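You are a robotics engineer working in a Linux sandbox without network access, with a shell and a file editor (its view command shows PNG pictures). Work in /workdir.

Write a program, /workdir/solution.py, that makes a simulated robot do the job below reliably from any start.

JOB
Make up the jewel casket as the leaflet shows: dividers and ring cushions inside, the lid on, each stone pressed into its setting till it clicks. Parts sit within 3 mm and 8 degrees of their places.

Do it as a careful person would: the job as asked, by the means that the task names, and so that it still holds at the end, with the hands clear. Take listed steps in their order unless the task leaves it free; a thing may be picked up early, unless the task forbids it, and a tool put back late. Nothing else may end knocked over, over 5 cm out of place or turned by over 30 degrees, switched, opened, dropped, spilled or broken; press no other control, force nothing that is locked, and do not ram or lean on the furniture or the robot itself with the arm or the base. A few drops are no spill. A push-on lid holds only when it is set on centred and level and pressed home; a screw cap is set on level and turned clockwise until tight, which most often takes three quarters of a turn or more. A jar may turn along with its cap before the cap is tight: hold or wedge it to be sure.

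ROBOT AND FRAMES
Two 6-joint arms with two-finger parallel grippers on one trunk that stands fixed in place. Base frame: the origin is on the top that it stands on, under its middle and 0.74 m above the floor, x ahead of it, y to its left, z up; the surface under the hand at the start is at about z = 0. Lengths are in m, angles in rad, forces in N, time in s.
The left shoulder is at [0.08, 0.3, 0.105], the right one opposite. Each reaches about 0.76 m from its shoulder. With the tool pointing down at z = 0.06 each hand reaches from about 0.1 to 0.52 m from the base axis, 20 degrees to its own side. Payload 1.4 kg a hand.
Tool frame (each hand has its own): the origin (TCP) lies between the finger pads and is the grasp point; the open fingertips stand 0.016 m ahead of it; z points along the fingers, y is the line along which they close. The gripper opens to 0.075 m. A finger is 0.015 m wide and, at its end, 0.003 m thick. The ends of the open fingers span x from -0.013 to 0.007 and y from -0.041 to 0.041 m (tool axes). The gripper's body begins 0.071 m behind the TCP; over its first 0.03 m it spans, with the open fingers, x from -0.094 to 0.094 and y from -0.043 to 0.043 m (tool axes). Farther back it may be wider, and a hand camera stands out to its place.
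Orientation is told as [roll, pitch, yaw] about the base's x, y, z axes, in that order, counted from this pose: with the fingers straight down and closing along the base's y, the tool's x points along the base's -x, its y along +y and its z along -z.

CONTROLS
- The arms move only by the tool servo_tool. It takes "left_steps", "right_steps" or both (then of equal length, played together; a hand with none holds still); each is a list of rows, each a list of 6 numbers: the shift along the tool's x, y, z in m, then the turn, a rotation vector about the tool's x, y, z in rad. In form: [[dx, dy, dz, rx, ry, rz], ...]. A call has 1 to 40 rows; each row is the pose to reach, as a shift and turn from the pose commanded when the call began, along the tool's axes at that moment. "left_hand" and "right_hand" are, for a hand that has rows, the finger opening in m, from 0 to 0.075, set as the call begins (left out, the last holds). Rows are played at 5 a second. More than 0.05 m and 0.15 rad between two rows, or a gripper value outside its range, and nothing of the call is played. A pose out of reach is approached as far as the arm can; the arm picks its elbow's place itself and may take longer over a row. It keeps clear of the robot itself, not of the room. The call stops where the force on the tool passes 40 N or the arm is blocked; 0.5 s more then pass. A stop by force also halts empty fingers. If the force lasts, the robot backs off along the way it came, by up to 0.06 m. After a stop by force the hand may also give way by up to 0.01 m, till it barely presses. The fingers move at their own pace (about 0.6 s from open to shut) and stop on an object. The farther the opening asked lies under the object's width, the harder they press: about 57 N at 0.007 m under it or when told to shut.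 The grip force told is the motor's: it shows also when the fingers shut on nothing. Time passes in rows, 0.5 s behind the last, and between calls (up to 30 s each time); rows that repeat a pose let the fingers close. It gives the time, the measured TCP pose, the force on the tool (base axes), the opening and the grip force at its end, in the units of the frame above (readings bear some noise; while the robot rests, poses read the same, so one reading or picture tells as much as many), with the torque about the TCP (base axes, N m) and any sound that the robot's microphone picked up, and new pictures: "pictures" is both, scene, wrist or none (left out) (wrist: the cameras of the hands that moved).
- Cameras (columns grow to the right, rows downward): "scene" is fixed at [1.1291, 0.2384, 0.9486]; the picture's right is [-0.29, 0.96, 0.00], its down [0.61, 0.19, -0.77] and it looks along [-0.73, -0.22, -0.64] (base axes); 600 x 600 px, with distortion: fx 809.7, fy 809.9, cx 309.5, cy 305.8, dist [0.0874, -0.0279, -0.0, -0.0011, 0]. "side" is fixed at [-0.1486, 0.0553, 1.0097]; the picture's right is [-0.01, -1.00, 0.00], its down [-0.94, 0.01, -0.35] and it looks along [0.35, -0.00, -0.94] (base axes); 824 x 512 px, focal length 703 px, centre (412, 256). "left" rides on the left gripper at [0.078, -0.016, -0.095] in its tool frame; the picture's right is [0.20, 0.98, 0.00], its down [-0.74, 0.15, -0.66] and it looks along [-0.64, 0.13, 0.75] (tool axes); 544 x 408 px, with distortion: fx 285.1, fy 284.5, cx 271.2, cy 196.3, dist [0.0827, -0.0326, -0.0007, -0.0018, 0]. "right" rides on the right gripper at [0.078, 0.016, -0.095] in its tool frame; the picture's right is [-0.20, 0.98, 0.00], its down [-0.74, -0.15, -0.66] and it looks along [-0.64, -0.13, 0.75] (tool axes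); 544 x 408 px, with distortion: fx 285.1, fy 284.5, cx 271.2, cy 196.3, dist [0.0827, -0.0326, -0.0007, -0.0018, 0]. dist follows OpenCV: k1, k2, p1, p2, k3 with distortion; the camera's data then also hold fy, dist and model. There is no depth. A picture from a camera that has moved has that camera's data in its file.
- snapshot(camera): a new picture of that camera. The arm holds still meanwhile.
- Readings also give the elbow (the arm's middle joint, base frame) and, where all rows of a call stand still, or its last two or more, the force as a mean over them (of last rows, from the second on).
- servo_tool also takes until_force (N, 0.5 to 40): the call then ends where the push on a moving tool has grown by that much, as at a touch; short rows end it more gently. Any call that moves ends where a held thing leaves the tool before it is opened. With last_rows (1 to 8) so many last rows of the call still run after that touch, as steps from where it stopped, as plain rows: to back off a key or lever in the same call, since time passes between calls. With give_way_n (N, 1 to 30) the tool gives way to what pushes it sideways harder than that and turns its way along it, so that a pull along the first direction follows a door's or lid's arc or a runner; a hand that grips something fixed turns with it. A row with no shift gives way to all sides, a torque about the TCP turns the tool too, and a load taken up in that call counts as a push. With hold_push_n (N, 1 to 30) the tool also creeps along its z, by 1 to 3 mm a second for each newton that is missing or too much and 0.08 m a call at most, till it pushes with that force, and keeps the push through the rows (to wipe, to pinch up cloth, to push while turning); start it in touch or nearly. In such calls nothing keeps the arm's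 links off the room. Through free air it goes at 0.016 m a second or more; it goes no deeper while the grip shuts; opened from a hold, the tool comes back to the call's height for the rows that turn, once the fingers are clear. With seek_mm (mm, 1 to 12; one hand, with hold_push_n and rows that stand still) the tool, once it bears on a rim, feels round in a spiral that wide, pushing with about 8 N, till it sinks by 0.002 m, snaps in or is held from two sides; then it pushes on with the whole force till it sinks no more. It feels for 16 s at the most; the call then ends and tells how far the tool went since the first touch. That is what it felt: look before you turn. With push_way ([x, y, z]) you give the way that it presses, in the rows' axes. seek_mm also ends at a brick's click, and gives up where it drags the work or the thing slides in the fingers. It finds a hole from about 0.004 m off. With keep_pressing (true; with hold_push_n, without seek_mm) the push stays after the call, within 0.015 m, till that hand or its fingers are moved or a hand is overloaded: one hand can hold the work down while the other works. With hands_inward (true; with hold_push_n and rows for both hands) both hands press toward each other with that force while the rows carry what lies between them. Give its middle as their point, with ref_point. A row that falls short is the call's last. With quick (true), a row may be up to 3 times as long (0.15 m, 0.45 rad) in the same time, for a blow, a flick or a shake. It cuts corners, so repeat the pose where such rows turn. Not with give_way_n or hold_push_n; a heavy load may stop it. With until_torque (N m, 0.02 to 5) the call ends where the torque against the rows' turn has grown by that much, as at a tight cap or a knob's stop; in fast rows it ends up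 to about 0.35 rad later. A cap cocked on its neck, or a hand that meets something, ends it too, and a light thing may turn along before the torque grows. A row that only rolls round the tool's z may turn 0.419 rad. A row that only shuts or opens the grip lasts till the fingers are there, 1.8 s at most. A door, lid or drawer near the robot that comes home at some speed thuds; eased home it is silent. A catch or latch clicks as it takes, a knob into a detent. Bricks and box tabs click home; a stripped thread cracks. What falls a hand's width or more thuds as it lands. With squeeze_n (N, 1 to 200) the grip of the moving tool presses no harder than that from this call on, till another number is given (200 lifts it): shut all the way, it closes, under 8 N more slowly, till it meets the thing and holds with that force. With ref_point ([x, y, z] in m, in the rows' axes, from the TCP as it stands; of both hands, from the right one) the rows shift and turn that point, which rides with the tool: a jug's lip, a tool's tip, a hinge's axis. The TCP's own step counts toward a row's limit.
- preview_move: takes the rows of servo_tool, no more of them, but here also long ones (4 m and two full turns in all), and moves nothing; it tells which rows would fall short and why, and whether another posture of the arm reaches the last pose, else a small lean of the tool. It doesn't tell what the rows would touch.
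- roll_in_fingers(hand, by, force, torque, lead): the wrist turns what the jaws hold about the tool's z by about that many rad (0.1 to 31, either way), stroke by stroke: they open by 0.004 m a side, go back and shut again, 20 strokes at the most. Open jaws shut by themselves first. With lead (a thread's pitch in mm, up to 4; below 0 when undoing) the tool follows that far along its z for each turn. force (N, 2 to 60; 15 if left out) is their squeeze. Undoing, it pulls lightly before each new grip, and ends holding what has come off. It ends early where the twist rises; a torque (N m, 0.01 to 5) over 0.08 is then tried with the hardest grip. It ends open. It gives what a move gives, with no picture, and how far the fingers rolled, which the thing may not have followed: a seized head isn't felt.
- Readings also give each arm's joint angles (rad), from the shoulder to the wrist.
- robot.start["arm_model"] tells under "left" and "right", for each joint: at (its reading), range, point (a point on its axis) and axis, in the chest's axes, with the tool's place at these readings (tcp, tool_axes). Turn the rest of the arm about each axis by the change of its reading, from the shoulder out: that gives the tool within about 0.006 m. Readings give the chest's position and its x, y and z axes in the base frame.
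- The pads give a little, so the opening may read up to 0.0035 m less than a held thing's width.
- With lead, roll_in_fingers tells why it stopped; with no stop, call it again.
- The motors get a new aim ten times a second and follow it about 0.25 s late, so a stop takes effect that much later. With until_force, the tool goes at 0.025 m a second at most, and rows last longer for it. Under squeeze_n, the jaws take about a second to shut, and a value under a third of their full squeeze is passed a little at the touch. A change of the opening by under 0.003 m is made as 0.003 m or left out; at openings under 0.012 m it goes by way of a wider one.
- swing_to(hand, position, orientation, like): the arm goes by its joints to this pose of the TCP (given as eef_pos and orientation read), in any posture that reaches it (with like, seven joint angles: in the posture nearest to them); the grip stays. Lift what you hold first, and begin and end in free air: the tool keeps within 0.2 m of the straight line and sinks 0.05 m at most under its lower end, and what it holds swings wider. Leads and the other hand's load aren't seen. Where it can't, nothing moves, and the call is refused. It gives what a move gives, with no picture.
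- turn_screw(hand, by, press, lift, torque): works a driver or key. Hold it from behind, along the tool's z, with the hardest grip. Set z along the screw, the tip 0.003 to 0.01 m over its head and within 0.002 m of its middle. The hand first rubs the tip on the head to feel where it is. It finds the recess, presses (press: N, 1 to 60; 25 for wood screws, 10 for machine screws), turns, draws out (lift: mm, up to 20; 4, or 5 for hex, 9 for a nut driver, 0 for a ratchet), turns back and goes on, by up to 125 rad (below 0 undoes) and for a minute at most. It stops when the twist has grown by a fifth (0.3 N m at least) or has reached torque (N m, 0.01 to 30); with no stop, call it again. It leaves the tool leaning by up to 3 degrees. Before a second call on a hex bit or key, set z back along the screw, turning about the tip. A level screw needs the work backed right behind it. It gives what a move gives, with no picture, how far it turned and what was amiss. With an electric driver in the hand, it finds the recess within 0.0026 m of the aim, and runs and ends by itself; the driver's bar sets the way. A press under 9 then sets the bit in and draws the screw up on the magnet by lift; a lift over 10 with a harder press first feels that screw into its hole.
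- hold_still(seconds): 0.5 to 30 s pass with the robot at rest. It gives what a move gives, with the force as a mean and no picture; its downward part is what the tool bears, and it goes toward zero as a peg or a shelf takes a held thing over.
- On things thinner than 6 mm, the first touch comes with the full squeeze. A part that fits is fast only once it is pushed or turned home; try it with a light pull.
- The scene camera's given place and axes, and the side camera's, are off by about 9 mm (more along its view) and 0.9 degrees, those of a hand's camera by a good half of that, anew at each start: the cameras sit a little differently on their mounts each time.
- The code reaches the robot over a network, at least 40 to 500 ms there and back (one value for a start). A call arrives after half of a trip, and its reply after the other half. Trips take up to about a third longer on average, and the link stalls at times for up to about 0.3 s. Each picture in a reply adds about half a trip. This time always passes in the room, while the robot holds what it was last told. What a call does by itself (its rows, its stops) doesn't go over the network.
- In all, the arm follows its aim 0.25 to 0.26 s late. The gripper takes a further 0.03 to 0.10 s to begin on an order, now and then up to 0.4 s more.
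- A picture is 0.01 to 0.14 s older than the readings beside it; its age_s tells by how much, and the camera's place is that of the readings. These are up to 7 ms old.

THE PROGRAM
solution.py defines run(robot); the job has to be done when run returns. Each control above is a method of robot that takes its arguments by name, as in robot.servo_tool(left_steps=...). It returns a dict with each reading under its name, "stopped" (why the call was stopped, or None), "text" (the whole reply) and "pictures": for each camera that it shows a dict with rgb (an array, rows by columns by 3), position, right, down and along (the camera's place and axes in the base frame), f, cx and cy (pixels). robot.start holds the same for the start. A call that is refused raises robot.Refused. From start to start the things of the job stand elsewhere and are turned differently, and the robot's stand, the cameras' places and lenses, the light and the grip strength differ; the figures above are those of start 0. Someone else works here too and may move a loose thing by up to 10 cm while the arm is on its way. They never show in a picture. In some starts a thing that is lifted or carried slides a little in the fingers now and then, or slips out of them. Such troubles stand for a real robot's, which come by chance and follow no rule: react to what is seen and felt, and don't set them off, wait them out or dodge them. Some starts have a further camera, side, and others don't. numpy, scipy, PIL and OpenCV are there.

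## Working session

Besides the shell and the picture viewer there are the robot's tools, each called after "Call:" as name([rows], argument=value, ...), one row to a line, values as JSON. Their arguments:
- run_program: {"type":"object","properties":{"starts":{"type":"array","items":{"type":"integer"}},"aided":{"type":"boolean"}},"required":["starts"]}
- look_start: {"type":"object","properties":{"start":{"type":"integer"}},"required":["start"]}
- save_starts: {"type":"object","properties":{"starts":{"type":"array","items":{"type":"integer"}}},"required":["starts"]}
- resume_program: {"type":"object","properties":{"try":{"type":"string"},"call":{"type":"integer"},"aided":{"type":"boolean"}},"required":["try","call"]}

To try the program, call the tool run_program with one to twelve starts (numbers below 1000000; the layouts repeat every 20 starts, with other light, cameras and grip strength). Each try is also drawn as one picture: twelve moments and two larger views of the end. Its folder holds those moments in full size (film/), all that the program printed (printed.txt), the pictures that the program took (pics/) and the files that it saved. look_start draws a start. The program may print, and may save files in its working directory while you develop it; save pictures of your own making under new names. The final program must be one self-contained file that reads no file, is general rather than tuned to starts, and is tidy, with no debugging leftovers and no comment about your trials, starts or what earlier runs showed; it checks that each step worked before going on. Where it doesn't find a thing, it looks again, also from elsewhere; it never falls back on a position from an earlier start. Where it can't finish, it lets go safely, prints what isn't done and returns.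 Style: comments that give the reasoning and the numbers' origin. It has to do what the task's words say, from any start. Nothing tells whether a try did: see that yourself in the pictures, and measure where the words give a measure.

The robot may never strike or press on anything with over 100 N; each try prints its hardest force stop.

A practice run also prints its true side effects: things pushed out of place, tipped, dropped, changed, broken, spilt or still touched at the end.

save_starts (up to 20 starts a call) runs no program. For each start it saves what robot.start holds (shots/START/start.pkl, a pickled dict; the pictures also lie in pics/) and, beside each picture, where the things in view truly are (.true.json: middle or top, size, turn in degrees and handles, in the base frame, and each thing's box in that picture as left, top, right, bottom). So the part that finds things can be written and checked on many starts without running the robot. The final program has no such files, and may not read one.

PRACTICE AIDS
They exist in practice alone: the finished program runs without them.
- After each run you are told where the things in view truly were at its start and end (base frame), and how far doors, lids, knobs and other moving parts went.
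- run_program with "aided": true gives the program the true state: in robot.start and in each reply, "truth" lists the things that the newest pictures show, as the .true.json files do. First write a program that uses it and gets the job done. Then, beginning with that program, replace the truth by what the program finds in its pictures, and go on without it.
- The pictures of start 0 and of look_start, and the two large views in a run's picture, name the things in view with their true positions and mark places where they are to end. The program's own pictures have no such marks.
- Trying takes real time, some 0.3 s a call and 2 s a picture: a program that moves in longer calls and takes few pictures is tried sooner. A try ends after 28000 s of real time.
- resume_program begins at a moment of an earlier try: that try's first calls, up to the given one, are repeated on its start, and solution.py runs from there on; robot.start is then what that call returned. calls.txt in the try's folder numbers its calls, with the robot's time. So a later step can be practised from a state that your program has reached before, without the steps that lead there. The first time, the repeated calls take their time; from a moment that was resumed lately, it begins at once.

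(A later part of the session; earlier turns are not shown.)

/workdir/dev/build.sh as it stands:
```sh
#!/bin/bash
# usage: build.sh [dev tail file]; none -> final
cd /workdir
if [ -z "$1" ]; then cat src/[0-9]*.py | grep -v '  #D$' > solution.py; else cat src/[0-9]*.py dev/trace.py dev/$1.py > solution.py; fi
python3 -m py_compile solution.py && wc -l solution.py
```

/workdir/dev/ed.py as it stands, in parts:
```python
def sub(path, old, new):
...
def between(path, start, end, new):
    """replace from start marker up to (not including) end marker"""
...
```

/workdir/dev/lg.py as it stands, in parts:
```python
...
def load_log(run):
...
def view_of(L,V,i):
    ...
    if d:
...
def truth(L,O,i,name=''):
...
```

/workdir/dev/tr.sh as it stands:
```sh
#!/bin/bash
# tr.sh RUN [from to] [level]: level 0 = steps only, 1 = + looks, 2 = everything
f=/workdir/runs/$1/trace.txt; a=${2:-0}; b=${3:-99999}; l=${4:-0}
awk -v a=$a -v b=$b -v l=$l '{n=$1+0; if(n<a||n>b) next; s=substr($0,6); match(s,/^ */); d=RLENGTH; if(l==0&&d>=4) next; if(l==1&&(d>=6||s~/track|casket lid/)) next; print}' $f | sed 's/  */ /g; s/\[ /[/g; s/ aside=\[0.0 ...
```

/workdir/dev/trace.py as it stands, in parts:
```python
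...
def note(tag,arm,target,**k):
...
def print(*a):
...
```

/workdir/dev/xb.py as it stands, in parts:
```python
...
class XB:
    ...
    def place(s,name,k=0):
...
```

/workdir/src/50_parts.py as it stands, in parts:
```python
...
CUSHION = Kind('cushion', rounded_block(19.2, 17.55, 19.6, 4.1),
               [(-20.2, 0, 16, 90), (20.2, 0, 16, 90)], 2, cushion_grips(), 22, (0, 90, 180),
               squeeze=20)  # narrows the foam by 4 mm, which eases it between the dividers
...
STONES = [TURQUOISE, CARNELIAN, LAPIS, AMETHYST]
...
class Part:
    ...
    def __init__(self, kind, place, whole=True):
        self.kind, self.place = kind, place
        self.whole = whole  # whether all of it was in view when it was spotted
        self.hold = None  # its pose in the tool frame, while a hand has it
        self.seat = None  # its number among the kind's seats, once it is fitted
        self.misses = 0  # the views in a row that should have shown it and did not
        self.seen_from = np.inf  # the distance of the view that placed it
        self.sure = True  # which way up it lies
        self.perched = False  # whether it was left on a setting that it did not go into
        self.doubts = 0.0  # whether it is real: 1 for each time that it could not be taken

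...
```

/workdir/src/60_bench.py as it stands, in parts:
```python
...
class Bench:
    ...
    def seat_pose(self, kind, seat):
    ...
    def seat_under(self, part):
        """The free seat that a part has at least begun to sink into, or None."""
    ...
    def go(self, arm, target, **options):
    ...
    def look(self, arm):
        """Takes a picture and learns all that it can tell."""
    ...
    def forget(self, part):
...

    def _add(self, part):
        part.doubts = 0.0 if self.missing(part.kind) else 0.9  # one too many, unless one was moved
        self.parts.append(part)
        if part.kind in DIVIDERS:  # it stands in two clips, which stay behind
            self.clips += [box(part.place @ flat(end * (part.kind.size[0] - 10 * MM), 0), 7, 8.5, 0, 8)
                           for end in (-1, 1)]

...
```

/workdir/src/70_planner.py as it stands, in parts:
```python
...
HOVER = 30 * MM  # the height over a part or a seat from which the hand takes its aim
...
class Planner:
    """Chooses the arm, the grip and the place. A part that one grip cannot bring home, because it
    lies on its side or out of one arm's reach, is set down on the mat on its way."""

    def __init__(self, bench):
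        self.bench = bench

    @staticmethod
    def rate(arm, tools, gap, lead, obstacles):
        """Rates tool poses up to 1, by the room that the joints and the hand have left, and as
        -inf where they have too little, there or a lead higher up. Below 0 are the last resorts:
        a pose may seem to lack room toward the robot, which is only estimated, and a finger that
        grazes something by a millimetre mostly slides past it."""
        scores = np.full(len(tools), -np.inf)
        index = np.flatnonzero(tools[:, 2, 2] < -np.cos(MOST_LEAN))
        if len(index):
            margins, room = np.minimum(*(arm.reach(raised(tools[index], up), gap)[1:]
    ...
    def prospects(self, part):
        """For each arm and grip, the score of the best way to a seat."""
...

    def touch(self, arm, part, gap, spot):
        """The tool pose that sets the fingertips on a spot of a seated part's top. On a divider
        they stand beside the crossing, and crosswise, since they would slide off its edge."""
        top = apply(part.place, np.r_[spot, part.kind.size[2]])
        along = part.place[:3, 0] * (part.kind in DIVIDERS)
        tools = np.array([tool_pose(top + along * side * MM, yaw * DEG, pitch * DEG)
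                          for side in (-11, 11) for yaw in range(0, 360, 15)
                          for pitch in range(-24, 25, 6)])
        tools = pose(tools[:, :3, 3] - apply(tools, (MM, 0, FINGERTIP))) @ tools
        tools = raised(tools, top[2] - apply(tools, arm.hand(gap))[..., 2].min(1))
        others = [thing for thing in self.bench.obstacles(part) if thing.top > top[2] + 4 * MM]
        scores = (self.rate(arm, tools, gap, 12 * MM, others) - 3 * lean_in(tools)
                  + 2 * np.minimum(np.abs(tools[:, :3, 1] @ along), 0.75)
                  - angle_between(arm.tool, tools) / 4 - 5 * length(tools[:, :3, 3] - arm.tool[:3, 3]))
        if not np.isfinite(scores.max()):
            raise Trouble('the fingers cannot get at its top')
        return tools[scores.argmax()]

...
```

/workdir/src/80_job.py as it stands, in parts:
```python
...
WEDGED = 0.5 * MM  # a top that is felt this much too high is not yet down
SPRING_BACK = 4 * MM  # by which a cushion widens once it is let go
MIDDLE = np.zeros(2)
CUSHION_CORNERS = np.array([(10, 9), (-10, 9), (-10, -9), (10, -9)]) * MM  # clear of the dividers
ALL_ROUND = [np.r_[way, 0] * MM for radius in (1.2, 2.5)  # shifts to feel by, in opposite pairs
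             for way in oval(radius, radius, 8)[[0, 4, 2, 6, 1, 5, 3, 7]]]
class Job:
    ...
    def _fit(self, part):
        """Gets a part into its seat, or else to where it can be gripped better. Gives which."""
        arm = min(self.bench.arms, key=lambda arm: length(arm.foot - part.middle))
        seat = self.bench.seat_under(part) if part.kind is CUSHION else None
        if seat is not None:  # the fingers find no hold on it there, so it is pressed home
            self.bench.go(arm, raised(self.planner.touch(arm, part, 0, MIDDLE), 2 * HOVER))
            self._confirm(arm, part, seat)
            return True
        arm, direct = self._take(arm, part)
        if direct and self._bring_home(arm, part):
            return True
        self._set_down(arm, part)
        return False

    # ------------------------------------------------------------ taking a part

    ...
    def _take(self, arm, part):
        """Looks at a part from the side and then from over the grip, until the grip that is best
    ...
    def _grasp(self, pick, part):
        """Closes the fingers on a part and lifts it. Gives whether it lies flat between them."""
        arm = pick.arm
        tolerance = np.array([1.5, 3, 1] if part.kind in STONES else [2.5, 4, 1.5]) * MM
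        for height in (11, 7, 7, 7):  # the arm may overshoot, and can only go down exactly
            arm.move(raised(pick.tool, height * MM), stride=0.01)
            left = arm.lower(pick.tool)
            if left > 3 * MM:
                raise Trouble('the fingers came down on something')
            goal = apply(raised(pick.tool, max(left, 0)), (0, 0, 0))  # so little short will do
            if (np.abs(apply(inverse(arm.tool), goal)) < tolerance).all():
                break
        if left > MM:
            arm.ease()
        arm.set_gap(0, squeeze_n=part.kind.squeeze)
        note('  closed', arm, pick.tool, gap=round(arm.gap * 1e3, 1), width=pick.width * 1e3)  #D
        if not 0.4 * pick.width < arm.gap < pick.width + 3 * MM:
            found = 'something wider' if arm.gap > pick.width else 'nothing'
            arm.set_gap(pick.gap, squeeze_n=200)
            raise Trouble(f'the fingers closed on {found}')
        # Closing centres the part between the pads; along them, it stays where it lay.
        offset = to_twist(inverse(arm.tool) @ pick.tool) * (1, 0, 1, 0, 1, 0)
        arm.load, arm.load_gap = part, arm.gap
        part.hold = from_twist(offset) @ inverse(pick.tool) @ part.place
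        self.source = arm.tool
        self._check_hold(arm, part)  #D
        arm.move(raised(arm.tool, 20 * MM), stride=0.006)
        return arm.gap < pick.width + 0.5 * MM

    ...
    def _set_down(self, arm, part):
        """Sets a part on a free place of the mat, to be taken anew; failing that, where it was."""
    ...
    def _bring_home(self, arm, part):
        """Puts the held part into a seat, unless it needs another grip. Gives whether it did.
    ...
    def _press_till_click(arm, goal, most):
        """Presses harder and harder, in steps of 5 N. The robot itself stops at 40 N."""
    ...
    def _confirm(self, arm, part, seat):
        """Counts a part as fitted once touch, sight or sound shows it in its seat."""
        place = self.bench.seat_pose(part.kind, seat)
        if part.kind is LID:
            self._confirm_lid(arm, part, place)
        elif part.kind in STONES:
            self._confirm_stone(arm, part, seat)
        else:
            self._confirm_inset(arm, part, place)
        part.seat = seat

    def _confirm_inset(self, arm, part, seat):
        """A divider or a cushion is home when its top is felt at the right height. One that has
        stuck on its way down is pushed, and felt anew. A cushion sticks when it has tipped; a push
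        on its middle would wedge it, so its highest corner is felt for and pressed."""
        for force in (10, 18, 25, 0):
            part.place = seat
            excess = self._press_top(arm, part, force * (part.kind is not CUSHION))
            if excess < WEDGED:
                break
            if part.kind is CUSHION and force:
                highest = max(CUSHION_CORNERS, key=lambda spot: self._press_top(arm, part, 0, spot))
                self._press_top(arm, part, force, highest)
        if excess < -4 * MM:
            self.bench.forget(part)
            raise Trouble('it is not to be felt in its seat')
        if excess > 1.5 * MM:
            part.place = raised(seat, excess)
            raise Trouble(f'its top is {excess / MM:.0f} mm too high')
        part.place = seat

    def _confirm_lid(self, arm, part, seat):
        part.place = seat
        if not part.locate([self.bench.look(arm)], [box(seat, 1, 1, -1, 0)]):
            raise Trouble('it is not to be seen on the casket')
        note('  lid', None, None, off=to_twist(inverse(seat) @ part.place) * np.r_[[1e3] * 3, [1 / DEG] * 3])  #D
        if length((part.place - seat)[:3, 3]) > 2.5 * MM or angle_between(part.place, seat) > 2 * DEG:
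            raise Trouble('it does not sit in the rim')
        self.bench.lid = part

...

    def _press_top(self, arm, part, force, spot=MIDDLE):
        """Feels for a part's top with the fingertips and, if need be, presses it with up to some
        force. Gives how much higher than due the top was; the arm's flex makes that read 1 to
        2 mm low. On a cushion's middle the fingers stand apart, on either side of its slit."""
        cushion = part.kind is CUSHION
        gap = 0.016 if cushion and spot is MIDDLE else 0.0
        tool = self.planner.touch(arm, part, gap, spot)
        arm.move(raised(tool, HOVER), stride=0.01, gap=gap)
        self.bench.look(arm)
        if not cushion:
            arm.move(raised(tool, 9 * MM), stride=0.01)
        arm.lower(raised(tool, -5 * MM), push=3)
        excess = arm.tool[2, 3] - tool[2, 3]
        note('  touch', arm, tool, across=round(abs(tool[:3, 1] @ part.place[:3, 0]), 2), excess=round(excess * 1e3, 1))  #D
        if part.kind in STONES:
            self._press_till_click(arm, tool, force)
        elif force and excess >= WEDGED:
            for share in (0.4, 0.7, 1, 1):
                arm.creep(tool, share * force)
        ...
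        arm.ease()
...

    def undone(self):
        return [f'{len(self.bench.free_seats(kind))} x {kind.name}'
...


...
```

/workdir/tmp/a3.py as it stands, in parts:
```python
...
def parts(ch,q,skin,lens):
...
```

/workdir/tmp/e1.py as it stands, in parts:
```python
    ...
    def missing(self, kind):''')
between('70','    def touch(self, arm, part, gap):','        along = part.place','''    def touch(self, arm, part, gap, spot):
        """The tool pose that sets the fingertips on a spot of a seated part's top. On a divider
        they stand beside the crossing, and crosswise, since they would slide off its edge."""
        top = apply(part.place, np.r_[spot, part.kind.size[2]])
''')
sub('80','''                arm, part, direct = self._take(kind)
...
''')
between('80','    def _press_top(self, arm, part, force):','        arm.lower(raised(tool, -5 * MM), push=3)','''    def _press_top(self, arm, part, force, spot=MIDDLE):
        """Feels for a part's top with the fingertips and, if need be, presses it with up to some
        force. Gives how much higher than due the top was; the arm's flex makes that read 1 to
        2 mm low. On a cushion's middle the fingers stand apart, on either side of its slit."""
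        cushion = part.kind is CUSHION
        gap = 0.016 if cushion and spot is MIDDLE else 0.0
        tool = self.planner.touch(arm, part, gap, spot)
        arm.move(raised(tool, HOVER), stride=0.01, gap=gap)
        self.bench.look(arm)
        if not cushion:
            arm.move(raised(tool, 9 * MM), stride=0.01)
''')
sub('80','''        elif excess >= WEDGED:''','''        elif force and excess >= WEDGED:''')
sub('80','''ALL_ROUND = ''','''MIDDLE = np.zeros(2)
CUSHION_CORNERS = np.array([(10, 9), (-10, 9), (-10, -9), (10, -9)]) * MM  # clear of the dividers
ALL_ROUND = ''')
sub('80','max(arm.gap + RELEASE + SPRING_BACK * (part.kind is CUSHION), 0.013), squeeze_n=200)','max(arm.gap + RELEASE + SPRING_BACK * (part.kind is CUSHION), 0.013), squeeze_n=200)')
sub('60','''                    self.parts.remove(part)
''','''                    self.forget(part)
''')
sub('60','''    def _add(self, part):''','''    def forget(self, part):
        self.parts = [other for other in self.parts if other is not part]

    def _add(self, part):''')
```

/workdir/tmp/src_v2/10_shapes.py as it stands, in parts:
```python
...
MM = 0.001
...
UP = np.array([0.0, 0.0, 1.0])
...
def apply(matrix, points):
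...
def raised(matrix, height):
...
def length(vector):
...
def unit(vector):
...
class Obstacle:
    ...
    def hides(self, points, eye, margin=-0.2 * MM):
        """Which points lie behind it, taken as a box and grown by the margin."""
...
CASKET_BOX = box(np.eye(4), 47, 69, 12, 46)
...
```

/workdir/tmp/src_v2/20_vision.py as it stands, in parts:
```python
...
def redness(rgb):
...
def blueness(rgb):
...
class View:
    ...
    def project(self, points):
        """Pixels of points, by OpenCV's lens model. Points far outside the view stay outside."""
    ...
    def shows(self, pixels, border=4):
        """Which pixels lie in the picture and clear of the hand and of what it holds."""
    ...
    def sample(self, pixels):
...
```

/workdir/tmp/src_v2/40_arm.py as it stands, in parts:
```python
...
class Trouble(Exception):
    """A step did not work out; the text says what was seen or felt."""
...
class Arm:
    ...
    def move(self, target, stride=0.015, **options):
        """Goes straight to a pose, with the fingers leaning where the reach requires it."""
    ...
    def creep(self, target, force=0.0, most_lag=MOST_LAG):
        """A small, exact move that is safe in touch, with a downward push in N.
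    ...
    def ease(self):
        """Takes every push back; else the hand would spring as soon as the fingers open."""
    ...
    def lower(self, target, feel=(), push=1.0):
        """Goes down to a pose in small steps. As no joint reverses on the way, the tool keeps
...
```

```bash
cd /workdir && cat > tmp/e2.py <<'EOF'
import sys; sys.path.insert(0,'dev')
from ed import *
between('70','    def touch(self, arm, part, gap, spot):','        along = part.place','''    def touch(self, arm, part, gap):
        """The tool pose that sets the fingertips on the middle of a seated part's top. On a divider
        they stand beside the crossing, and crosswise, since they would slide off its edge."""
        top = apply(part.place, UP * part.kind.size[2])
''')
sub('80','''MIDDLE = np.zeros(2)
CUSHION_CORNERS = np.array([(10, 9), (-10, 9), (-10, -9), (10, -9)]) * MM  # clear of the dividers
''','')
between('80','''        seat = self.bench.seat_under(part) if''','        self._set_down(arm, part)\n        return False','''        seat = self.bench.seat_under(part) if part.kind is CUSHION else None
        if seat is None:
            arm, direct = self._take(arm, part)
            if direct and self._bring_home(arm, part):
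                return True
        elif part.perched:
            arm = self._draw_out(part, seat)
        else:  # it has fallen in by itself
            self.bench.go(arm, raised(self.planner.touch(arm, part, 0), 2 * HOVER))
            self._confirm(arm, part, seat)
            return True
''')
sub('80','''    @staticmethod
    def _is_over(pick):''','''    def _draw_out(self, part, seat):
        """A cushion that stands tipped in its compartment shows too little of itself to be located.
        But whichever way it has tipped, it sticks up where the fingers let go of it, 13 mm over its
        seat, and it reaches down to the floor. Gives the arm that holds it."""
        home = self.bench.seat_pose(CUSHION, seat)
        part.place, part.perched = raised(home, 13 * MM), False
        pick = self.planner.pick(part, self.planner.prospects(part))
        if pick is None:
            raise Trouble('the fingers cannot get at it')
        self.bench.go(pick.arm, raised(pick.tool, HOVER), gap=pick.gap)
        self.bench.look(pick.arm)
        part.place = home
        self._grasp(pick, part)
        return pick.arm

    @staticmethod
    def _is_over(pick):''')
sub('80','if not 0.4 * pick.width','if not 0.3 * pick.width')
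between('80','    def _confirm_inset(self, arm, part, seat):','    def _confirm_lid','''    def _confirm_inset(self, arm, part, seat):
        """A divider or a cushion is home when its top is felt at the right height. One that has
        stuck on its way down is pushed, and felt anew."""
        for force in (10, 0) if part.kind is CUSHION else (10, 18, 25, 0):
            part.place = seat
            excess = self._press_top(arm, part, force)
            if excess < WEDGED or (part.kind is CUSHION and excess > TIPPED):
                break
        part.place, part.perched = seat, excess > 1.5 * MM
        if excess < -4.5 * MM:
            self.bench.forget(part)
            raise Trouble('it is not to be felt in its seat')
        if part.perched:
            raise Trouble(f'its top is {excess / MM:.0f} mm too high')

''')
between('80','    def _press_top(self, arm, part, force, spot=MIDDLE):','    def undone','''    def _press_top(self, arm, part, force):
        """Feels for a part's top with the fingertips and, if need be, presses it with up to some
        force. Gives how much higher than due the top was; the arm's flex makes that read 1 to
        2 mm low. A cushion is felt on both sides of its slit, and not pressed if it has tipped."""
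        cushion = part.kind is CUSHION
        tool = self.planner.touch(arm, part, 0.016 * cushion)
        arm.move(raised(tool, HOVER), stride=0.01, gap=0.016 * cushion)
        self.bench.look(arm)
        if not cushion:
            arm.move(raised(tool, 9 * MM), stride=0.01)
        arm.lower(raised(tool, -5 * MM), push=3)
        off = arm.tool[:3, 3] - tool[:3, 3]
        excess = off[2]
        if cushion and length(off[:2]) > 4 * MM:  # the fingers have slid down a slope
            excess = max(excess, 0) + 2 * length(off[:2])
        note('  touch', arm, tool, across=round(abs(tool[:3, 1] @ part.place[:3, 0]), 2), excess=round(excess * 1e3, 1))  #D
        if part.kind in STONES:
            self._press_till_click(arm, tool, force)
        elif force and WEDGED <= excess < (TIPPED if cushion else np.inf):
            for share in (0.4, 0.7, 1, 1):
                arm.creep(tool, share * force)
                note('      push', arm, tool, force=share * force)  #D
        arm.ease()
        arm.move(raised(arm.tool, HOVER), stride=0.01)
        return excess

''')
sub('80','''SPRING_BACK =''','''TIPPED = 7 * MM  # a cushion that is felt this high leans on something; a push would wedge it
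SPRING_BACK =''')
sub('80','''        part.seat = seat

    def _confirm_inset''','''        self.bench.count_as_fitted(part, seat)

    def _confirm_inset''')
sub('60','''    def _add(self, part):''','''    def count_as_fitted(self, part, seat):
        self.forget(part)  # in case that a view has missed it meanwhile
        self.parts.append(part)
        part.seat = seat

    def _add(self, part):''')
sub('50',"# whether it was left on a setting that it did not go into","# whether it was left on a seat that it did not go into")
EOF
python3 tmp/e2.py && bash dev/build.sh x11
```

```text
2711 solution.py
```

Call:
run_program(starts=[260,267,268,270,271], aided=true)

```text
start 260: the program ran to its end; ended at 734 s after 680 calls; force stops 0; side effects: none; picture: runs/055_start260/film.png
truly, at the start (base frame, m): long divider middle [0.18, 0.202, 0.023], turned -90.0 degrees; short divider middle [0.275, 0.137, 0.023], turned 0.0 degrees; short divider middle [0.275, 0.192, 0.023], turned 0.0 degrees; ring cushion middle [0.319, 0.34, 0.01], turned 5.0 degrees; ring cushion middle [0.373, 0.263, 0.022], turned 162.0 degrees; casket lid middle [0.317, -0.148, 0.027], turned 165.0 degrees; round turquoise stone middle [0.171, -0.193, 0.019], turned -165.0 degrees; round turquoise stone middle [0.12, 0.004, 0.007], turned -2.0 degrees; round turquoise stone middle [0.334, 0.015, 0.019], turned -134.0 degrees; round turquoise stone middle [0.39, -0.327, 0.007], turned 124.0 degrees; oval carnelian stone middle [0.116, -0.094, 0.007], turned 39.0 degrees; oval carnelian stone middle [0.164, -0.317, 0.007], turned 158.0 degrees; square lapis stone middle [0.252, -0.278, 0.019], turned -131.0 degrees; square lapis stone middle [0.357, -0.276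, 0.019], turned -128.0 degrees; round amethyst stone middle [0.431, -0.275, 0.008], turned -115.0 degrees; casket leaflet middle [0.511, 0.033, 0.133], turned -90.0 degrees
truly, at the end (base frame, m): long divider middle [0.264, 0.002, 0.027], turned -90.0 degrees; short divider middle [0.265, 0.024, 0.027], turned 0.0 degrees; short divider middle [0.265, -0.021, 0.027], turned 0.0 degrees; ring cushion middle [0.285, 0.002, 0.026], turned 90.0 degrees; ring cushion middle [0.245, 0.002, 0.026], turned 90.0 degrees; casket lid middle [0.317, -0.148, 0.027], turned 165.0 degrees; round turquoise stone middle [0.171, -0.193, 0.019], turned -165.0 degrees; round turquoise stone middle [0.12, 0.004, 0.007], turned -2.0 degrees; round turquoise stone middle [0.334, 0.015, 0.019], turned -134.0 degrees; round turquoise stone middle [0.39, -0.327, 0.007], turned 124.0 degrees; oval carnelian stone middle [0.116, -0.094, 0.007], turned 39.0 degrees; oval carnelian stone middle [0.164, -0.317, 0.007], turned 158.0 degrees; square lapis stone middle [0.252, -0.278, 0.019], turned -131.0 degrees; square lapis stone middle [0.357, -0.276, 0.019], turned -128.0 degrees; round amethyst stone middle [0.431, -0.275, 0.008], turned -115.0 degrees; casket body middle [0.265, 0.002, 0.029], turned -90.0 degrees
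311 cushion: it slipped out of the fingers
345 off [ 3.0  4.0 11.0]
376 cushion: its top is 18 mm too high
489 cushion: it is no longer where it was
519 off [-3.0 -3.0 11.0]
556 cushion: its top is 15 mm too high
calls 681 pics 72 cpu 55

start 267: the program ran to its end; ended at 698 s after 573 calls; force stops 0; side effects: none; picture: runs/055_start267/film.png
truly, at the start (base frame, m): long divider middle [0.23, 0.002, 0.023], turned -90.0 degrees; short divider middle [0.325, -0.063, 0.023], turned 0.0 degrees; short divider middle [0.325, -0.008, 0.023], turned 0.0 degrees; ring cushion middle [0.176, 0.091, 0.018], turned 71.0 degrees; ring cushion middle [0.415, 0.139, 0.014], turned 151.0 degrees; casket lid middle [0.331, -0.373, 0.027], turned -135.0 degrees; round turquoise stone middle [0.197, -0.424, 0.019], turned -22.0 degrees; round turquoise stone middle [0.218, -0.202, 0.019], turned -174.0 degrees; round turquoise stone middle [0.373, -0.48, 0.019], turned -130.0 degrees; round turquoise stone middle [0.365, -0.544, 0.007], turned -2.0 degrees; oval carnelian stone middle [0.165, -0.197, 0.007], turned -100.0 degrees; oval carnelian stone middle [0.437, -0.533, 0.007], turned 90.0 degrees; square lapis stone middle [0.369, -0.032, 0.019], turned 96.0 degrees; square lapis stone middle [0.265, -0.526, 0.007], turned 50.0 degrees; round amethyst stone middle [0.336, -0.48, 0.019], turned -113.0 degrees; casket body middle [0.315, -0.198, 0.029], turned -90.0 degrees
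truly, at the end (base frame, m): long divider middle [0.315, -0.198, 0.027], turned 90.0 degrees; short divider middle [0.315, -0.22, 0.027], turned 0.0 degrees; short divider middle [0.315, -0.176, 0.027], turned 0.0 degrees; ring cushion middle [0.294, -0.199, 0.026], turned 90.0 degrees; ring cushion middle [0.335, -0.199, 0.026], turned -90.0 degrees; casket lid middle [0.331, -0.373, 0.027], turned -135.0 degrees; round turquoise stone middle [0.197, -0.424, 0.019], turned -22.0 degrees; round turquoise stone middle [0.218, -0.202, 0.019], turned -174.0 degrees; round turquoise stone middle [0.373, -0.48, 0.019], turned -130.0 degrees; round turquoise stone middle [0.365, -0.544, 0.007], turned -2.0 degrees; oval carnelian stone middle [0.165, -0.197, 0.007], turned -100.0 degrees; oval carnelian stone middle [0.437, -0.533, 0.007], turned 90.0 degrees; square lapis stone middle [0.369, -0.032, 0.019], turned 96.0 degrees; square lapis stone middle [0.265, -0.526, 0.007], turned 50.0 degrees; round amethyst stone middle [0.336, -0.48, 0.019], turned -113.0 degrees; casket body middle [0.315, -0.198, 0.029], turned -90.0 degrees
303 off [ 0.0  0.0 -4.0]
322 cushion: it slipped out of the fingers
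424 off [ 5.0  1.0 11.0]
456 cushion: its top is 15 mm too high
calls 574 pics 63 cpu 46

start 268: the program ran to its end; ended at 641 s after 530 calls; force stops 0; side effects: none; picture: runs/055_start268/film.png
truly, at the start (base frame, m): long divider middle [0.23, 0.202, 0.023], turned -90.0 degrees; short divider middle [0.325, 0.137, 0.023], turned 0.0 degrees; short divider middle [0.325, 0.192, 0.023], turned 0.0 degrees; ring cushion middle [0.283, 0.297, 0.022], turned 31.0 degrees; ring cushion middle [0.353, 0.3, 0.022], turned 93.0 degrees; casket lid middle [0.377, -0.173, 0.027], turned -90.0 degrees; round turquoise stone middle [0.213, -0.19, 0.019], turned 117.0 degrees; round turquoise stone middle [0.16, -0.093, 0.007], turned 94.0 degrees; round turquoise stone middle [0.301, -0.231, 0.019], turned -77.0 degrees; round turquoise stone middle [0.26, -0.317, 0.007], turned -73.0 degrees; oval carnelian stone middle [0.153, 0.018, 0.007], turned 72.0 degrees; oval carnelian stone middle [0.314, -0.28, 0.019], turned -54.0 degrees; square lapis stone middle [0.291, -0.093, 0.019], turned 88.0 degrees; square lapis stone middle [0.421, -0.27, 0.019], turned -89.0 degrees; round amethyst stone middle [0.407, -0.303, 0.019], turned 167.0 degrees; casket body middle [0.315, 0.002, 0.029], turned -90.0 degrees
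truly, at the end (base frame, m): long divider middle [0.314, 0.002, 0.027], turned -90.0 degrees; short divider middle [0.315, 0.025, 0.027], turned 0.0 degrees; short divider middle [0.315, -0.02, 0.027], turned 0.0 degrees; ring cushion middle [0.294, 0.003, 0.026], turned 90.0 degrees; ring cushion middle [0.334, 0.001, 0.026], turned 90.0 degrees; casket lid middle [0.377, -0.173, 0.027], turned -90.0 degrees; round turquoise stone middle [0.213, -0.19, 0.019], turned 118.0 degrees; round turquoise stone middle [0.16, -0.093, 0.007], turned 94.0 degrees; round turquoise stone middle [0.301, -0.231, 0.019], turned -77.0 degrees; round turquoise stone middle [0.26, -0.317, 0.007], turned -73.0 degrees; oval carnelian stone middle [0.153, 0.018, 0.007], turned 72.0 degrees; oval carnelian stone middle [0.314, -0.28, 0.019], turned -54.0 degrees; square lapis stone middle [0.291, -0.093, 0.019], turned 88.0 degrees; square lapis stone middle [0.421, -0.27, 0.019], turned -89.0 degrees; round amethyst stone middle [0.407, -0.303, 0.019], turned 167.0 degrees; nail brush middle [0.462, 0.7, 0.177], turned -90.0 degrees
311 off [ 3.0  4.0 11.0]
346 cushion: its top is 15 mm too high
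489 off [-3.0 -3.0 11.0]
calls 531 pics 58 cpu 43

start 270: the program ran to its end; ended at 788 s after 618 calls; force stops 0; side effects: none; picture: runs/055_start270/film.png
truly, at the start (base frame, m): long divider middle [0.23, 0.102, 0.023], turned -90.0 degrees; short divider middle [0.325, 0.037, 0.023], turned 0.0 degrees; short divider middle [0.325, 0.092, 0.023], turned 0.0 degrees; ring cushion middle [0.372, 0.206, 0.022], turned 174.0 degrees; ring cushion middle [0.452, 0.149, 0.018], turned -12.0 degrees; casket lid middle [0.377, -0.273, 0.027], turned -90.0 degrees; round turquoise stone middle [0.228, 0.001, 0.019], turned 140.0 degrees; round turquoise stone middle [0.147, -0.268, 0.007], turned 180.0 degrees; round turquoise stone middle [0.287, -0.427, 0.007], turned -132.0 degrees; round turquoise stone middle [0.329, -0.447, 0.007], turned 180.0 degrees; oval carnelian stone middle [0.168, -0.185, 0.007], turned 48.0 degrees; oval carnelian stone middle [0.41, -0.434, 0.007], turned -143.0 degrees; square lapis stone middle [0.389, 0.011, 0.019], turned 85.0 degrees; square lapis stone middle [0.284, -0.194, 0.019], turned -135.0 degrees; round amethyst stone middle [0.468, -0.388, 0.008], turned 161.0 degrees; casket body middle [0.315, -0.098, 0.029], turned -90.0 degrees
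truly, at the end (base frame, m): long divider middle [0.314, -0.098, 0.027], turned -90.0 degrees; short divider middle [0.315, -0.12, 0.027], turned 0.0 degrees; short divider middle [0.315, -0.076, 0.027], turned 0.0 degrees; ring cushion middle [0.335, -0.098, 0.026], turned -90.0 degrees; ring cushion middle [0.294, -0.098, 0.026], turned 90.0 degrees; casket lid middle [0.377, -0.273, 0.027], turned -90.0 degrees; round turquoise stone middle [0.228, 0.001, 0.019], turned 140.0 degrees; round turquoise stone middle [0.147, -0.268, 0.007], turned 180.0 degrees; round turquoise stone middle [0.287, -0.427, 0.007], turned -132.0 degrees; round turquoise stone middle [0.329, -0.447, 0.007], turned 180.0 degrees; oval carnelian stone middle [0.168, -0.185, 0.007], turned 48.0 degrees; oval carnelian stone middle [0.41, -0.434, 0.007], turned -143.0 degrees; square lapis stone middle [0.389, 0.011, 0.019], turned 85.0 degrees; square lapis stone middle [0.284, -0.194, 0.019], turned -135.0 degrees; round amethyst stone middle [0.468, -0.388, 0.008], turned 161.0 degrees; nail brush middle [0.462, 0.6, 0.177], turned -90.0 degrees
402 off [-3.0 -2.0 11.0]
433 cushion: its top is 15 mm too high
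580 off [ 0.0  3.0 11.0]
calls 619 pics 62 cpu 48

start 271: the program ran to its end; ended at 998 s after 695 calls; force stops 0; side effects: none; picture: runs/055_start271/film.png
truly, at the start (base frame, m): long divider middle [0.23, 0.002, 0.023], turned -90.0 degrees; short divider middle [0.325, -0.063, 0.023], turned 0.0 degrees; short divider middle [0.325, -0.008, 0.023], turned 0.0 degrees; ring cushion middle [0.2, 0.111, 0.022], turned -91.0 degrees; ring cushion middle [0.402, 0.104, 0.022], turned -32.0 degrees; casket lid middle [0.38, -0.36, 0.027], turned 85.0 degrees; round turquoise stone middle [0.236, -0.373, 0.019], turned -41.0 degrees; round turquoise stone middle [0.181, -0.209, 0.007], turned -13.0 degrees; round turquoise stone middle [0.398, -0.524, 0.007], turned 120.0 degrees; round turquoise stone middle [0.231, -0.505, 0.019], turned -17.0 degrees; oval carnelian stone middle [0.177, -0.133, 0.007], turned -90.0 degrees; oval carnelian stone middle [0.301, -0.433, 0.019], turned -14.0 degrees; square lapis stone middle [0.262, -0.432, 0.019], turned 162.0 degrees; square lapis stone middle [0.301, -0.32, 0.019], turned -89.0 degrees; round amethyst stone middle [0.42, -0.47, 0.019], turned 53.0 degrees
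truly, at the end (base frame, m): long divider middle [0.315, -0.198, 0.027], turned 90.0 degrees; short divider middle [0.315, -0.221, 0.027], turned 0.0 degrees; short divider middle [0.315, -0.176, 0.027], turned 0.0 degrees; ring cushion middle [0.295, -0.198, 0.026], turned -92.0 degrees; ring cushion middle [0.335, -0.198, 0.026], turned 90.0 degrees; casket lid middle [0.38, -0.36, 0.027], turned 85.0 degrees; round turquoise stone middle [0.236, -0.373, 0.019], turned -41.0 degrees; round turquoise stone middle [0.181, -0.209, 0.007], turned -13.0 degrees; round turquoise stone middle [0.398, -0.524, 0.007], turned 120.0 degrees; round turquoise stone middle [0.231, -0.505, 0.019], turned -17.0 degrees; oval carnelian stone middle [0.177, -0.133, 0.007], turned -90.0 degrees; oval carnelian stone middle [0.301, -0.433, 0.019], turned -13.0 degrees; square lapis stone middle [0.262, -0.432, 0.019], turned 162.0 degrees; square lapis stone middle [0.301, -0.32, 0.019], turned -89.0 degrees; round amethyst stone middle [0.42, -0.47, 0.019], turned 53.0 degrees; casket body middle [0.315, -0.198, 0.029], turned -90.0 degrees
318 off [ 2.0 -4.0 11.0]
353 cushion: its top is 17 mm too high
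500 off [ 2.0  5.0 11.0]
580 cushion: its top is 16 mm too high
calls 696 pics 69 cpu 48
```

```bash
cd /workdir; rm -rf tmp/src_v3a; cp -r src tmp/src_v3a; cat dev/verdict.py | head -30; python3 dev/verdict.py 055; bash dev/tr.sh 055_start267 315 365 2 | grep -v "track\|casket" | cut -c1-170 | head -30; bash dev/tr.sh 055_start260 300 320 0
```

```text
import sys,glob,re,numpy as np
for pat in sys.argv[1:]:
  for f in sorted(glob.glob(f'/workdir/runs/{pat}*/trace.txt')):
    bad=[];n=0;last='';ex=[]
    for l in open(f):
        if l[5:].startswith('  done'): last=l
        if l[5:].startswith('  touch'): touch=float(l.split('excess=')[1])
        if l.rstrip().endswith(': fitted'):
            n+=1
            if any(k in l for k in('turq','carn','lapis','ameth')):
                m=re.search(r'true\[(.*?)\] y(-?\d+) t(\d+)',last)
                if not m or int(m[3])>3 or int(m[1].split()[2]) not in(56,74): bad.append(last.strip()[:90])
            elif 'lid' not in l: ex.append(touch)
    print(f.split('/')[3],n,'fitted; tops',ex,bad)
055_start260 5 fitted; tops [-0.6, -0.6, -0.8, -0.9, -1.4] []
055_start267 5 fitted; tops [-0.5, 0.1, 0.5, -0.7, -0.5] []
055_start268 5 fitted; tops [-2.1, -1.9, -1.5, -2.2, -2.8] []
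055_start270 5 fitted; tops [-1.7, -0.9, -1.3, -2.1, -1.7] []
055_start271 5 fitted; tops [-1.7, -1.0, -0.6, -1.6, -1.2] []
 315 lower r d[0.0 0.3 4.1] r[0.0 -0.1 -0.1] F[0.7 -0.4 0.5] sunk=2.2
 316 lower r d[-0.0 0.2 2.4] r[-0.0 -0.0 0.1] F[-0.2 0.5 1.1] sunk=1.7
 317 lower r d[0.1 0.2 1.3] r[0.0 -0.1 0.1] F[0.7 -0.8 0.4] sunk=1.1
 318 lower r d[0.2 0.2 1.2] r[0.0 -0.1 0.1] F[-0.5 0.4 0.6] sunk=0.1
 319 lower r d[-0.6 0.1 -1.2] r[-0.1 0.4 0.1] F[-0.4 0.8 1.3] sunk=2.4
 319 in r d[-0.6 0.1 -1.2] r[-0.1 0.4 0.1] at[-20 0 50]
 321 gap want=44.0 before=36.6 now=36.6
 321 dropped r d[-0.4 -0.4 -0.6] r[-0.1 0.3 0.2] at[-20 0 51] gap=36.6
 322 ** cushion: it slipped out of the fingers
 328 lower r d[0.6 0.3 38.4] r[0.1 -0.3 -0.0] F[0.0 0.0 0.1] sunk=0.6
 329 lower r d[0.1 -0.2 37.0] r[0.0 0.0 -0.1] F[0.2 -0.1 0.4] sunk=1.4
 330 lower r d[-0.7 -0.2 35.4] r[0.0 0.1 -0.1] F[-0.7 -0.5 0.6] sunk=1.5
 331 lower r d[0.4 0.1 33.8] r[-0.0 0.1 -0.0] F[-0.3 -0.4 0.7] sunk=1.7
 332 lower r d[-0.7 -0.3 32.0] r[-0.0 0.2 -0.0] F[1.2 0.5 0.8] sunk=1.8
 333 lower r d[0.6 -0.4 31.1] r[-0.3 -0.1 -0.2] F[-1.5 -0.1 0.4] sunk=0.9
 334 lower r d[0.5 -0.4 29.4] r[-0.2 -0.2 -0.1] F[0.3 -1.0 0.1] sunk=1.7
 335 lower r d[-0.4 -0.4 26.9] r[-0.2 0.4 0.1] F[0.2 -0.1 -0.5] sunk=2.5
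 336 lower r d[0.3 0.2 23.8] r[-0.1 -0.0 0.1] F[0.2 0.4 0.7] sunk=3.1
 337 lower r d[-0.2 -0.3 21.1] r[-0.1 -0.0 0.1] F[2.6 0.9 -0.1] sunk=2.7
 338 lower r d[-0.7 1.2 19.0] r[0.2 -0.0 0.1] F[-2.5 -1.1 0.3] sunk=2.1
 339 lower r d[0.4 0.9 17.9] r[0.3 -0.2 -0.0] F[0.0 1.4 0.9] sunk=1.1
 340 lower r d[0.5 0.2 16.1] r[0.0 -0.1 -0.0] F[0.2 0.2 0.9] sunk=1.8
 341 lower r d[-0.3 -0.2 13.7] r[-0.1 0.2 -0.1] F[-1.3 0.9 -0.3] sunk=2.4
 342 lower r d[0.0 0.3 11.8] r[-0.0 0.1 -0.0] F[1.9 0.7 0.5] sunk=1.9
 343 lower r d[-0.6 0.3 8.8] r[-0.0 0.0 -0.0] F[1.6 0.4 1.4] sunk=3.0
 344 lower r d[0.7 -0.3 7.3] r[0.1 -0.2 -0.1] F[0.2 0.5 1.2] sunk=1.5
 345 lower r d[-0.3 -0.5 6.0] r[-0.0 -0.1 -0.0] F[-2.4 -1.4 -0.4] sunk=1.4
 346 lower r d[-0.2 -0.3 5.4] r[-0.0 0.0 -0.1] F[-1.3 0.6 1.8] sunk=0.6
 347 lower r d[-0.2 -0.3 5.4] r[-0.0 0.0 -0.1] F[-1.1 -0.1 0.8] sunk=0.0
 348 lower r d[0.3 -0.2 4.6] r[-0.0 0.0 -0.1] F[-0.3 -1.0 5.2] sunk=0.8
 300 pick l d[-1.2 0.1 2.8] r[0.1 0.0 -1.2] at[106 261 70] est[107.2 261.0 22.0] y162 t0 true[108 261 22] y162 t0 score=3.92 lean=0 gap=55.0
 307 closed l d[-0.6 1.0 -1.4] r[0.1 0.4 0.1] at[107 262 36] gap=33.9 width=39.0
 309 hold est[106.0 260.7 21.9] y162 t0 true[107 261 22] y162 t0 slid=None gap=33.9
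 310 put l d[86.3 263.0 -0.8] r[-0.6 0.6 -108.6] at[105 262 54] seat=1
 311 !! stopped=stopped in row 4 (left hand): the held thing left the tool; the commanded pose is now the measured one heard=None
 311 ** cushion: it slipped out of the fingers
 316 take kind=cushion at=[104.9 261.7 21.8]
 316 pick l d[-0.3 0.7 45.4] r[1.1 -0.2 179.9] at[105 262 113] est[104.9 261.7 21.8] y162 t0 true[107 261 22] y162 t0 score=3.81 lean=0 gap=55.0
 320 pick l d[-0.5 -0.7 -4.4] r[-12.8 -47.8 -163.1] at[104 263 63] est[104.7 263.3 22.1] y160 t0 true[106 264 22] y159 t0 score=3.81 lean=0 gap=55.0
```

```bash
cd /workdir && for s in 260 267 268 270 271; do echo == $s; grep -E "pick|\*\*" runs/055_start$s/trace.txt | awk '$1>330' | sed 's/  */ /g' | sed -E 's/ d\[.*at\[[^]]*\]//' | grep -B1 -A4 "too high" | cut -c1-140; done; cat > tmp/endtruth.py <<'EOF'
import sys; sys.path.insert(0,'/workdir/dev')
from lg import *
for r in sys.argv[1:]:
    L,V,O=load_log(r)
    i=max(i for i,l in enumerate(L) if l[2].get('pictures') and any('cushion' in t['name'] for t in l[2].get('truth',[])))
    print(r,truth(L,O,i,'cushion'))
EOF
python3 tmp/endtruth.py 055_start260 055_start267 055_start268 055_start270 055_start271
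```

```text
== 260
 345 ** off [ 3.0 4.0 11.0]
 376 ** cushion: its top is 18 mm too high
 416 pick l est[ 60.3 265.6 21.8] y110 t0 true[ 61 266 22] y114 t0 score=3.95 lean=0 gap=55.0
 420 pick l est[ 60.7 265.3 22.2] y114 t0 true[ 61 266 22] y114 t0 score=3.83 lean=0 gap=55.0
 425 pick l est[ 60.4 265.4 22.0] y114 t0 true[ 61 266 22] y114 t0 score=3.95 lean=0 gap=55.0
 484 ** cushion: fitted
--
 519 ** off [-3.0 -3.0 11.0]
 556 ** cushion: its top is 15 mm too high
 598 pick l est[ 45.3 274.1 21.8] y110 t0 true[ 46 275 22] y110 t0 score=3.94 lean=0 gap=55.0
 602 pick l est[ 45.4 273.8 22.1] y110 t0 true[ 46 275 22] y110 t0 score=3.82 lean=0 gap=55.0
 607 pick l est[ 45.2 274.1 22.0] y110 t0 true[ 46 275 22] y110 t0 score=3.94 lean=0 gap=55.0
 675 ** cushion: fitted
== 267
 424 ** off [ 5.0 1.0 11.0]
 456 ** cushion: its top is 15 mm too high
 493 pick r est[ -59.6 -275.5 21.8] y110 t0 true[ -59 -276 22] y-68 t0 score=3.95 lean=0 gap=55.0
 497 pick r est[ -58.9 -275.5 22.1] y111 t0 true[ -59 -276 22] y-68 t0 score=3.83 lean=0 gap=55.0
 502 pick r est[ -59.4 -275.4 21.9] y111 t0 true[ -59 -276 22] y-68 t0 score=3.95 lean=0 gap=55.0
 569 ** cushion: fitted
== 268
 346 ** cushion: its top is 15 mm too high
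 387 pick l est[ 27.4 225.9 21.8] y30 t0 true[ 28 226 22] y30 t0 score=3.95 lean=0 gap=55.0
 391 pick l est[ 27.3 225.8 22.1] y30 t0 true[ 28 226 22] y30 t0 score=3.83 lean=0 gap=55.0
 396 pick l est[ 27.5 225.8 22.0] y30 t0 true[ 28 226 22] y30 t0 score=3.95 lean=0 gap=55.0
 459 ** cushion: fitted
== 270
 402 ** off [-3.0 -2.0 11.0]
 433 ** cushion: its top is 15 mm too high
 474 pick r est[ -53.6 -264.0 21.8] y110 t0 true[ -54 -264 22] y110 t0 score=3.95 lean=0 gap=55.0
 478 pick r est[ -53.6 -263.7 22.2] y110 t0 true[ -54 -264 22] y110 t0 score=3.83 lean=0 gap=55.0
 483 pick r est[ -53.8 -264.0 22.1] y110 t1 true[ -54 -264 22] y110 t0 score=3.95 lean=0 gap=55.0
 549 ** cushion: fitted
== 271
 353 ** cushion: its top is 17 mm too high
 393 pick r est[ -36.8 -293.0 21.8] y110 t0 true[ -36 -293 22] y-70 t0 score=3.95 lean=0 gap=55.0
 397 pick r est[ -36.4 -292.9 22.2] y111 t0 true[ -36 -293 22] y-70 t0 score=3.84 lean=0 gap=55.0
 402 pick r est[ -35.8 -292.8 22.0] y110 t0 true[ -36 -293 22] y-70 t0 score=3.93 lean=0 gap=55.0
 471 ** cushion: fitted
--
 500 ** off [ 2.0 5.0 11.0]
 580 ** cushion: its top is 16 mm too high
 621 pick r est[ -45.9 -269.3 21.8] y110 t0 true[ -46 -270 22] y-70 t0 score=2.38 lean=6 gap=43.2
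 625 pick r est[ -45.6 -269.7 22.0] y110 t0 true[ -46 -270 22] y-70 t0 score=2.41 lean=0 gap=43.2
 630 pick r est[ -46.0 -269.4 21.8] y111 t0 true[ -46 -270 22] y-70 t0 score=2.4 lean=6 gap=43.2
 691 ** cushion: fitted
055_start260 [('ring cushion', [20, 0, 26], 90.0, 0), ('ring cushion', [-20, 0, 26], 90.0, 0)]
055_start267 [('ring cushion', [-21, -1, 26], 90.0, 0), ('ring cushion', [20, -1, 26], -90.0, 0)]
055_start268 [('ring cushion', [-21, 1, 26], 90.0, 0), ('ring cushion', [19, -1, 26], 90.0, 0)]
055_start270 [('ring cushion', [19, 1, 26], -90.0, 0), ('ring cushion', [-21, 0, 26], 90.0, 0)]
055_start271 [('ring cushion', [-21, 0, 26], -94.0, 0), ('ring cushion', [20, 0, 26], 90.0, 0)]
```

```bash
cd /workdir && cat dev/common.py | head -40; cat > tmp/col.py <<'EOF'
import sys; sys.path.insert(0,'/workdir/dev')
from lg import *
import glob
for r in sorted(glob.glob('/workdir/runs/05[35]_start*'))+sorted(glob.glob('/workdir/runs/034_start*')):
    r=r.split('/')[-1]
    L,V,O=load_log(r); D=[];F=[];T=[];I=[]
    for i in sorted(V)[:26]:
        v=view_of(L,V,i)
        def add(A,pts):
            px=v.project(pts); ok=v.shows(px,6)&(length(pts-v.eye)<.3)
            if A is not I: ok&=~CASKET_BOX.hides(pts,v.eye,3*MM)
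            if ok.any(): A.append(v.sample(px[None])[0][ok])
        for n,p,h,se in V[i]['parts']:
            if 'divider' in n and h is None and abs(unit(v.eye-p[:3,3])@p[:3,1])>.4:
                s=np.sign((v.eye-p[:3,3])@p[:3,1])
                add(D if se is None else I,apply(p,np.array([(x,1.5*s,z) for x in(-15,-10,10,15) for z in ((8,14) if se is None else (17,19))])*MM))
        add(F,np.array([(x,y,21.3) for x in(-53,53) for y in range(-60,61,20)])*MM)
        add(T,np.array([(x,y,0) for x in(-150,) for y in range(-260,261,40)])*MM)
    def st(A):
        if not A: return '-'
        A=np.vstack(A); return 'r%s b%s'%(np.round(np.percentile(redness(A),[10,50,90]),2),np.round(np.percentile(blueness(A),[50]),2))
    print(r[4:],'div',st(D),'in',st(I),'frame',st(F),'table',st(T))
EOF
python3 tmp/col.py
```

```text
import sys,glob,pickle,os
sys.path.insert(0,'/workdir/dev')
for _f in sorted(glob.glob('/workdir/src/[0-9]*.py')): exec(compile(open(_f).read(),_f,'exec'),globals())
from mont import mont
VERBOSE=0
def note(tag,arm,target,**k):
    if VERBOSE: print(tag,k)
np.set_printoptions(suppress=True,linewidth=200,precision=3)
def mount0(h):
    s=1 if h=='right' else -1
    z=np.array([-.6435,-s*.1335,.7537]);x=np.array([-s*.2028,.9792,0]);M=pose([.0778,s*.0162,-.095]);M[:3,:3]=Rotation.from_matrix(np.c_[x,np.cross(z,x),z]).as_matrix();return M
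def readpose(o,h): r=o[h+'_orientation']; return tool_pose(o[h+'_eef_pos'],r[2],r[1],r[0])
def overlay(view,items,s=1.5,crop=None,gamma=.8,text=''):
    x0,y0,x1,y1=crop or (0,0,544,300)
    im=cv2.resize((255*(np.clip(view.rgb[y0:y1,x0:x1,::-1],0,255)/255.)**gamma).astype('uint8'),None,fx=s,fy=s,interpolation=cv2.INTER_CUBIC)
    for solids,place in items:
        for so in solids:
            p,_=outline(apply(place,so.corners),view.eye,3/285/s*1.5)
            for u in view.project(p):
                u=(u-[x0,y0]+.5)*s-.5
                if 0<=u[0]<im.shape[1]-1 and 0<=u[1]<im.shape[0]-1: im[int(round(u[1])),int(round(u[0]))]=(0,255,255)
    cv2.putText(im,str(text),(3,13),0,.45,(0,255,255),1)
    return im
def scatter(x,y,c=None,size=(420,380),title=''):
    x,y=np.asarray(x,float),np.asarray(y,float); im=np.full((size[1],size[0],3),255,np.uint8)
    n=lambda v:(v-v.min())/(np.ptp(v)+1e-12); col=cv2.applyColorMap((n(np.asarray(c,float))*255).astype(np.uint8)[None],cv2.COLORMAP_JET)[0] if c is not None else np.zeros((len(x),3))
    for a,b,k in zip(n(x),n(y),col): cv2.circle(im,(int(40+a*(size[0]-50)),int(size[1]-25-b*(size[1]-45))),2,tuple(int(u) for u in k),-1)
    for t,p in ((title,(60,12)),('%.3g'%x.min(),(35,size[1]-8)),('%.3g'%x.max(),(size[0]-45,size[1]-8)),('%.3g'%y.min(),(0,size[1]-25)),('%.3g'%y.max(),(0,25))): cv2.putText(im,t,p,0,.4,(0,0,0),1)
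    return im
start260 div r[0.36 0.4  0.44] b[-0.44] in r[0.37 0.42 0.49] b[-0.26] frame r[0.22 0.25 0.27] b[-0.3] table r[0.2  0.22 0.25] b[-0.31]
start262 div r[0.33 0.37 0.41] b[-0.41] in r[0.34 0.39 0.48] b[-0.28] frame r[0.22 0.24 0.26] b[-0.3] table r[0.18 0.2  0.22] b[-0.31]
start263 div r[0.38 0.42 0.46] b[-0.48] in r[0.4  0.45 0.5 ] b[-0.32] frame r[0.21 0.23 0.24] b[-0.3] table r[0.18 0.2  0.23] b[-0.3]
start264 div r[0.36 0.39 0.43] b[-0.44] in r[0.   0.26 0.45] b[-0.15] frame r[0.23 0.24 0.26] b[-0.32] table r[0.14 0.2  0.22] b[-0.31]
start267 div r[0.33 0.37 0.39] b[-0.39] in r[0.35 0.4  0.7 ] b[-0.26] frame r[0.19 0.2  0.22] b[-0.3] table r[0.16 0.18 0.2 ] b[-0.29]
start268 div r[0.33 0.37 0.43] b[-0.43] in r[0.29 0.47 0.8 ] b[-0.22] frame r[0.22 0.24 0.27] b[-0.29] table r[0.16 0.2  0.22] b[-0.3]
start260 div r[0.37 0.4  0.47] b[-0.44] in r[0.08 0.41 0.52] b[-0.24] frame r[0.23 0.25 0.27] b[-0.29] table r[0.2  0.22 0.25] b[-0.31]
start267 div r[0.32 0.37 0.4 ] b[-0.38] in r[0.35 0.42 0.82] b[-0.21] frame r[0.19 0.21 0.23] b[-0.3] table r[0.16 0.18 0.21] b[-0.29]
start268 div r[0.33 0.38 0.44] b[-0.44] in r[0.07 0.43 0.61] b[-0.23] frame r[0.23 0.25 0.27] b[-0.3] table r[0.16 0.21 0.23] b[-0.31]
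start270 div r[0.35 0.4  0.46] b[-0.46] in r[0.37 0.42 0.52] b[-0.3] frame r[0.21 0.23 0.24] b[-0.28] table r[0.06 0.18 0.21] b[-0.28]
start271 div r[0.3  0.36 0.4 ] b[-0.42] in r[0.33 0.37 0.44] b[-0.31] frame r[0.19 0.21 0.24] b[-0.31] table r[-0.04  0.17  0.21] b[-0.27]
start125 div r[0.35 0.38 0.45] b[-0.43] in r[0.35 0.39 0.47] b[-0.29] frame r[0.21 0.22 0.25] b[-0.29] table r[0.18 0.19 0.23] b[-0.29]
start25 div r[0.37 0.41 0.45] b[-0.45] in r[0.36 0.41 0.47] b[-0.26] frame r[0.22 0.23 0.25] b[-0.31] table r[0.1  0.19 0.21] b[-0.29]
start40 div r[0.35 0.36 0.4 ] b[-0.41] in r[0.3  0.35 0.4 ] b[-0.19] frame r[0.21 0.24 0.26] b[-0.29] table r[0.19 0.21 0.22] b[-0.3]
start41 div r[0.35 0.4  0.46] b[-0.44] in r[0.36 0.43 1.13] b[-0.25] frame r[0.21 0.23 0.27] b[-0.28] table r[0.15 0.2  0.24] b[-0.29]
start43 div r[0.38 0.41 0.45] b[-0.49] in r[0.41 0.46 0.92] b[-0.28] frame r[0.22 0.23 0.24] b[-0.28] table r[0.14 0.19 0.22] b[-0.3]
start46 div r[0.38 0.4  0.44] b[-0.46] in r[0.43 0.51 0.83] b[-0.23] frame r[0.23 0.24 0.27] b[-0.3] table r[0.17 0.22 0.24] b[-0.31]
start50 div r[0.37 0.42 0.48] b[-0.46] in r[0.4  0.46 0.54] b[-0.33] frame r[0.23 0.24 0.27] b[-0.28] table r[0.16 0.2  0.24] b[-0.28]
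start54 div r[0.36 0.41 0.46] b[-0.45] in r[0.4  0.47 0.73] b[-0.31] frame r[0.22 0.23 0.26] b[-0.29] table r[0.11 0.19 0.22] b[-0.28]
```

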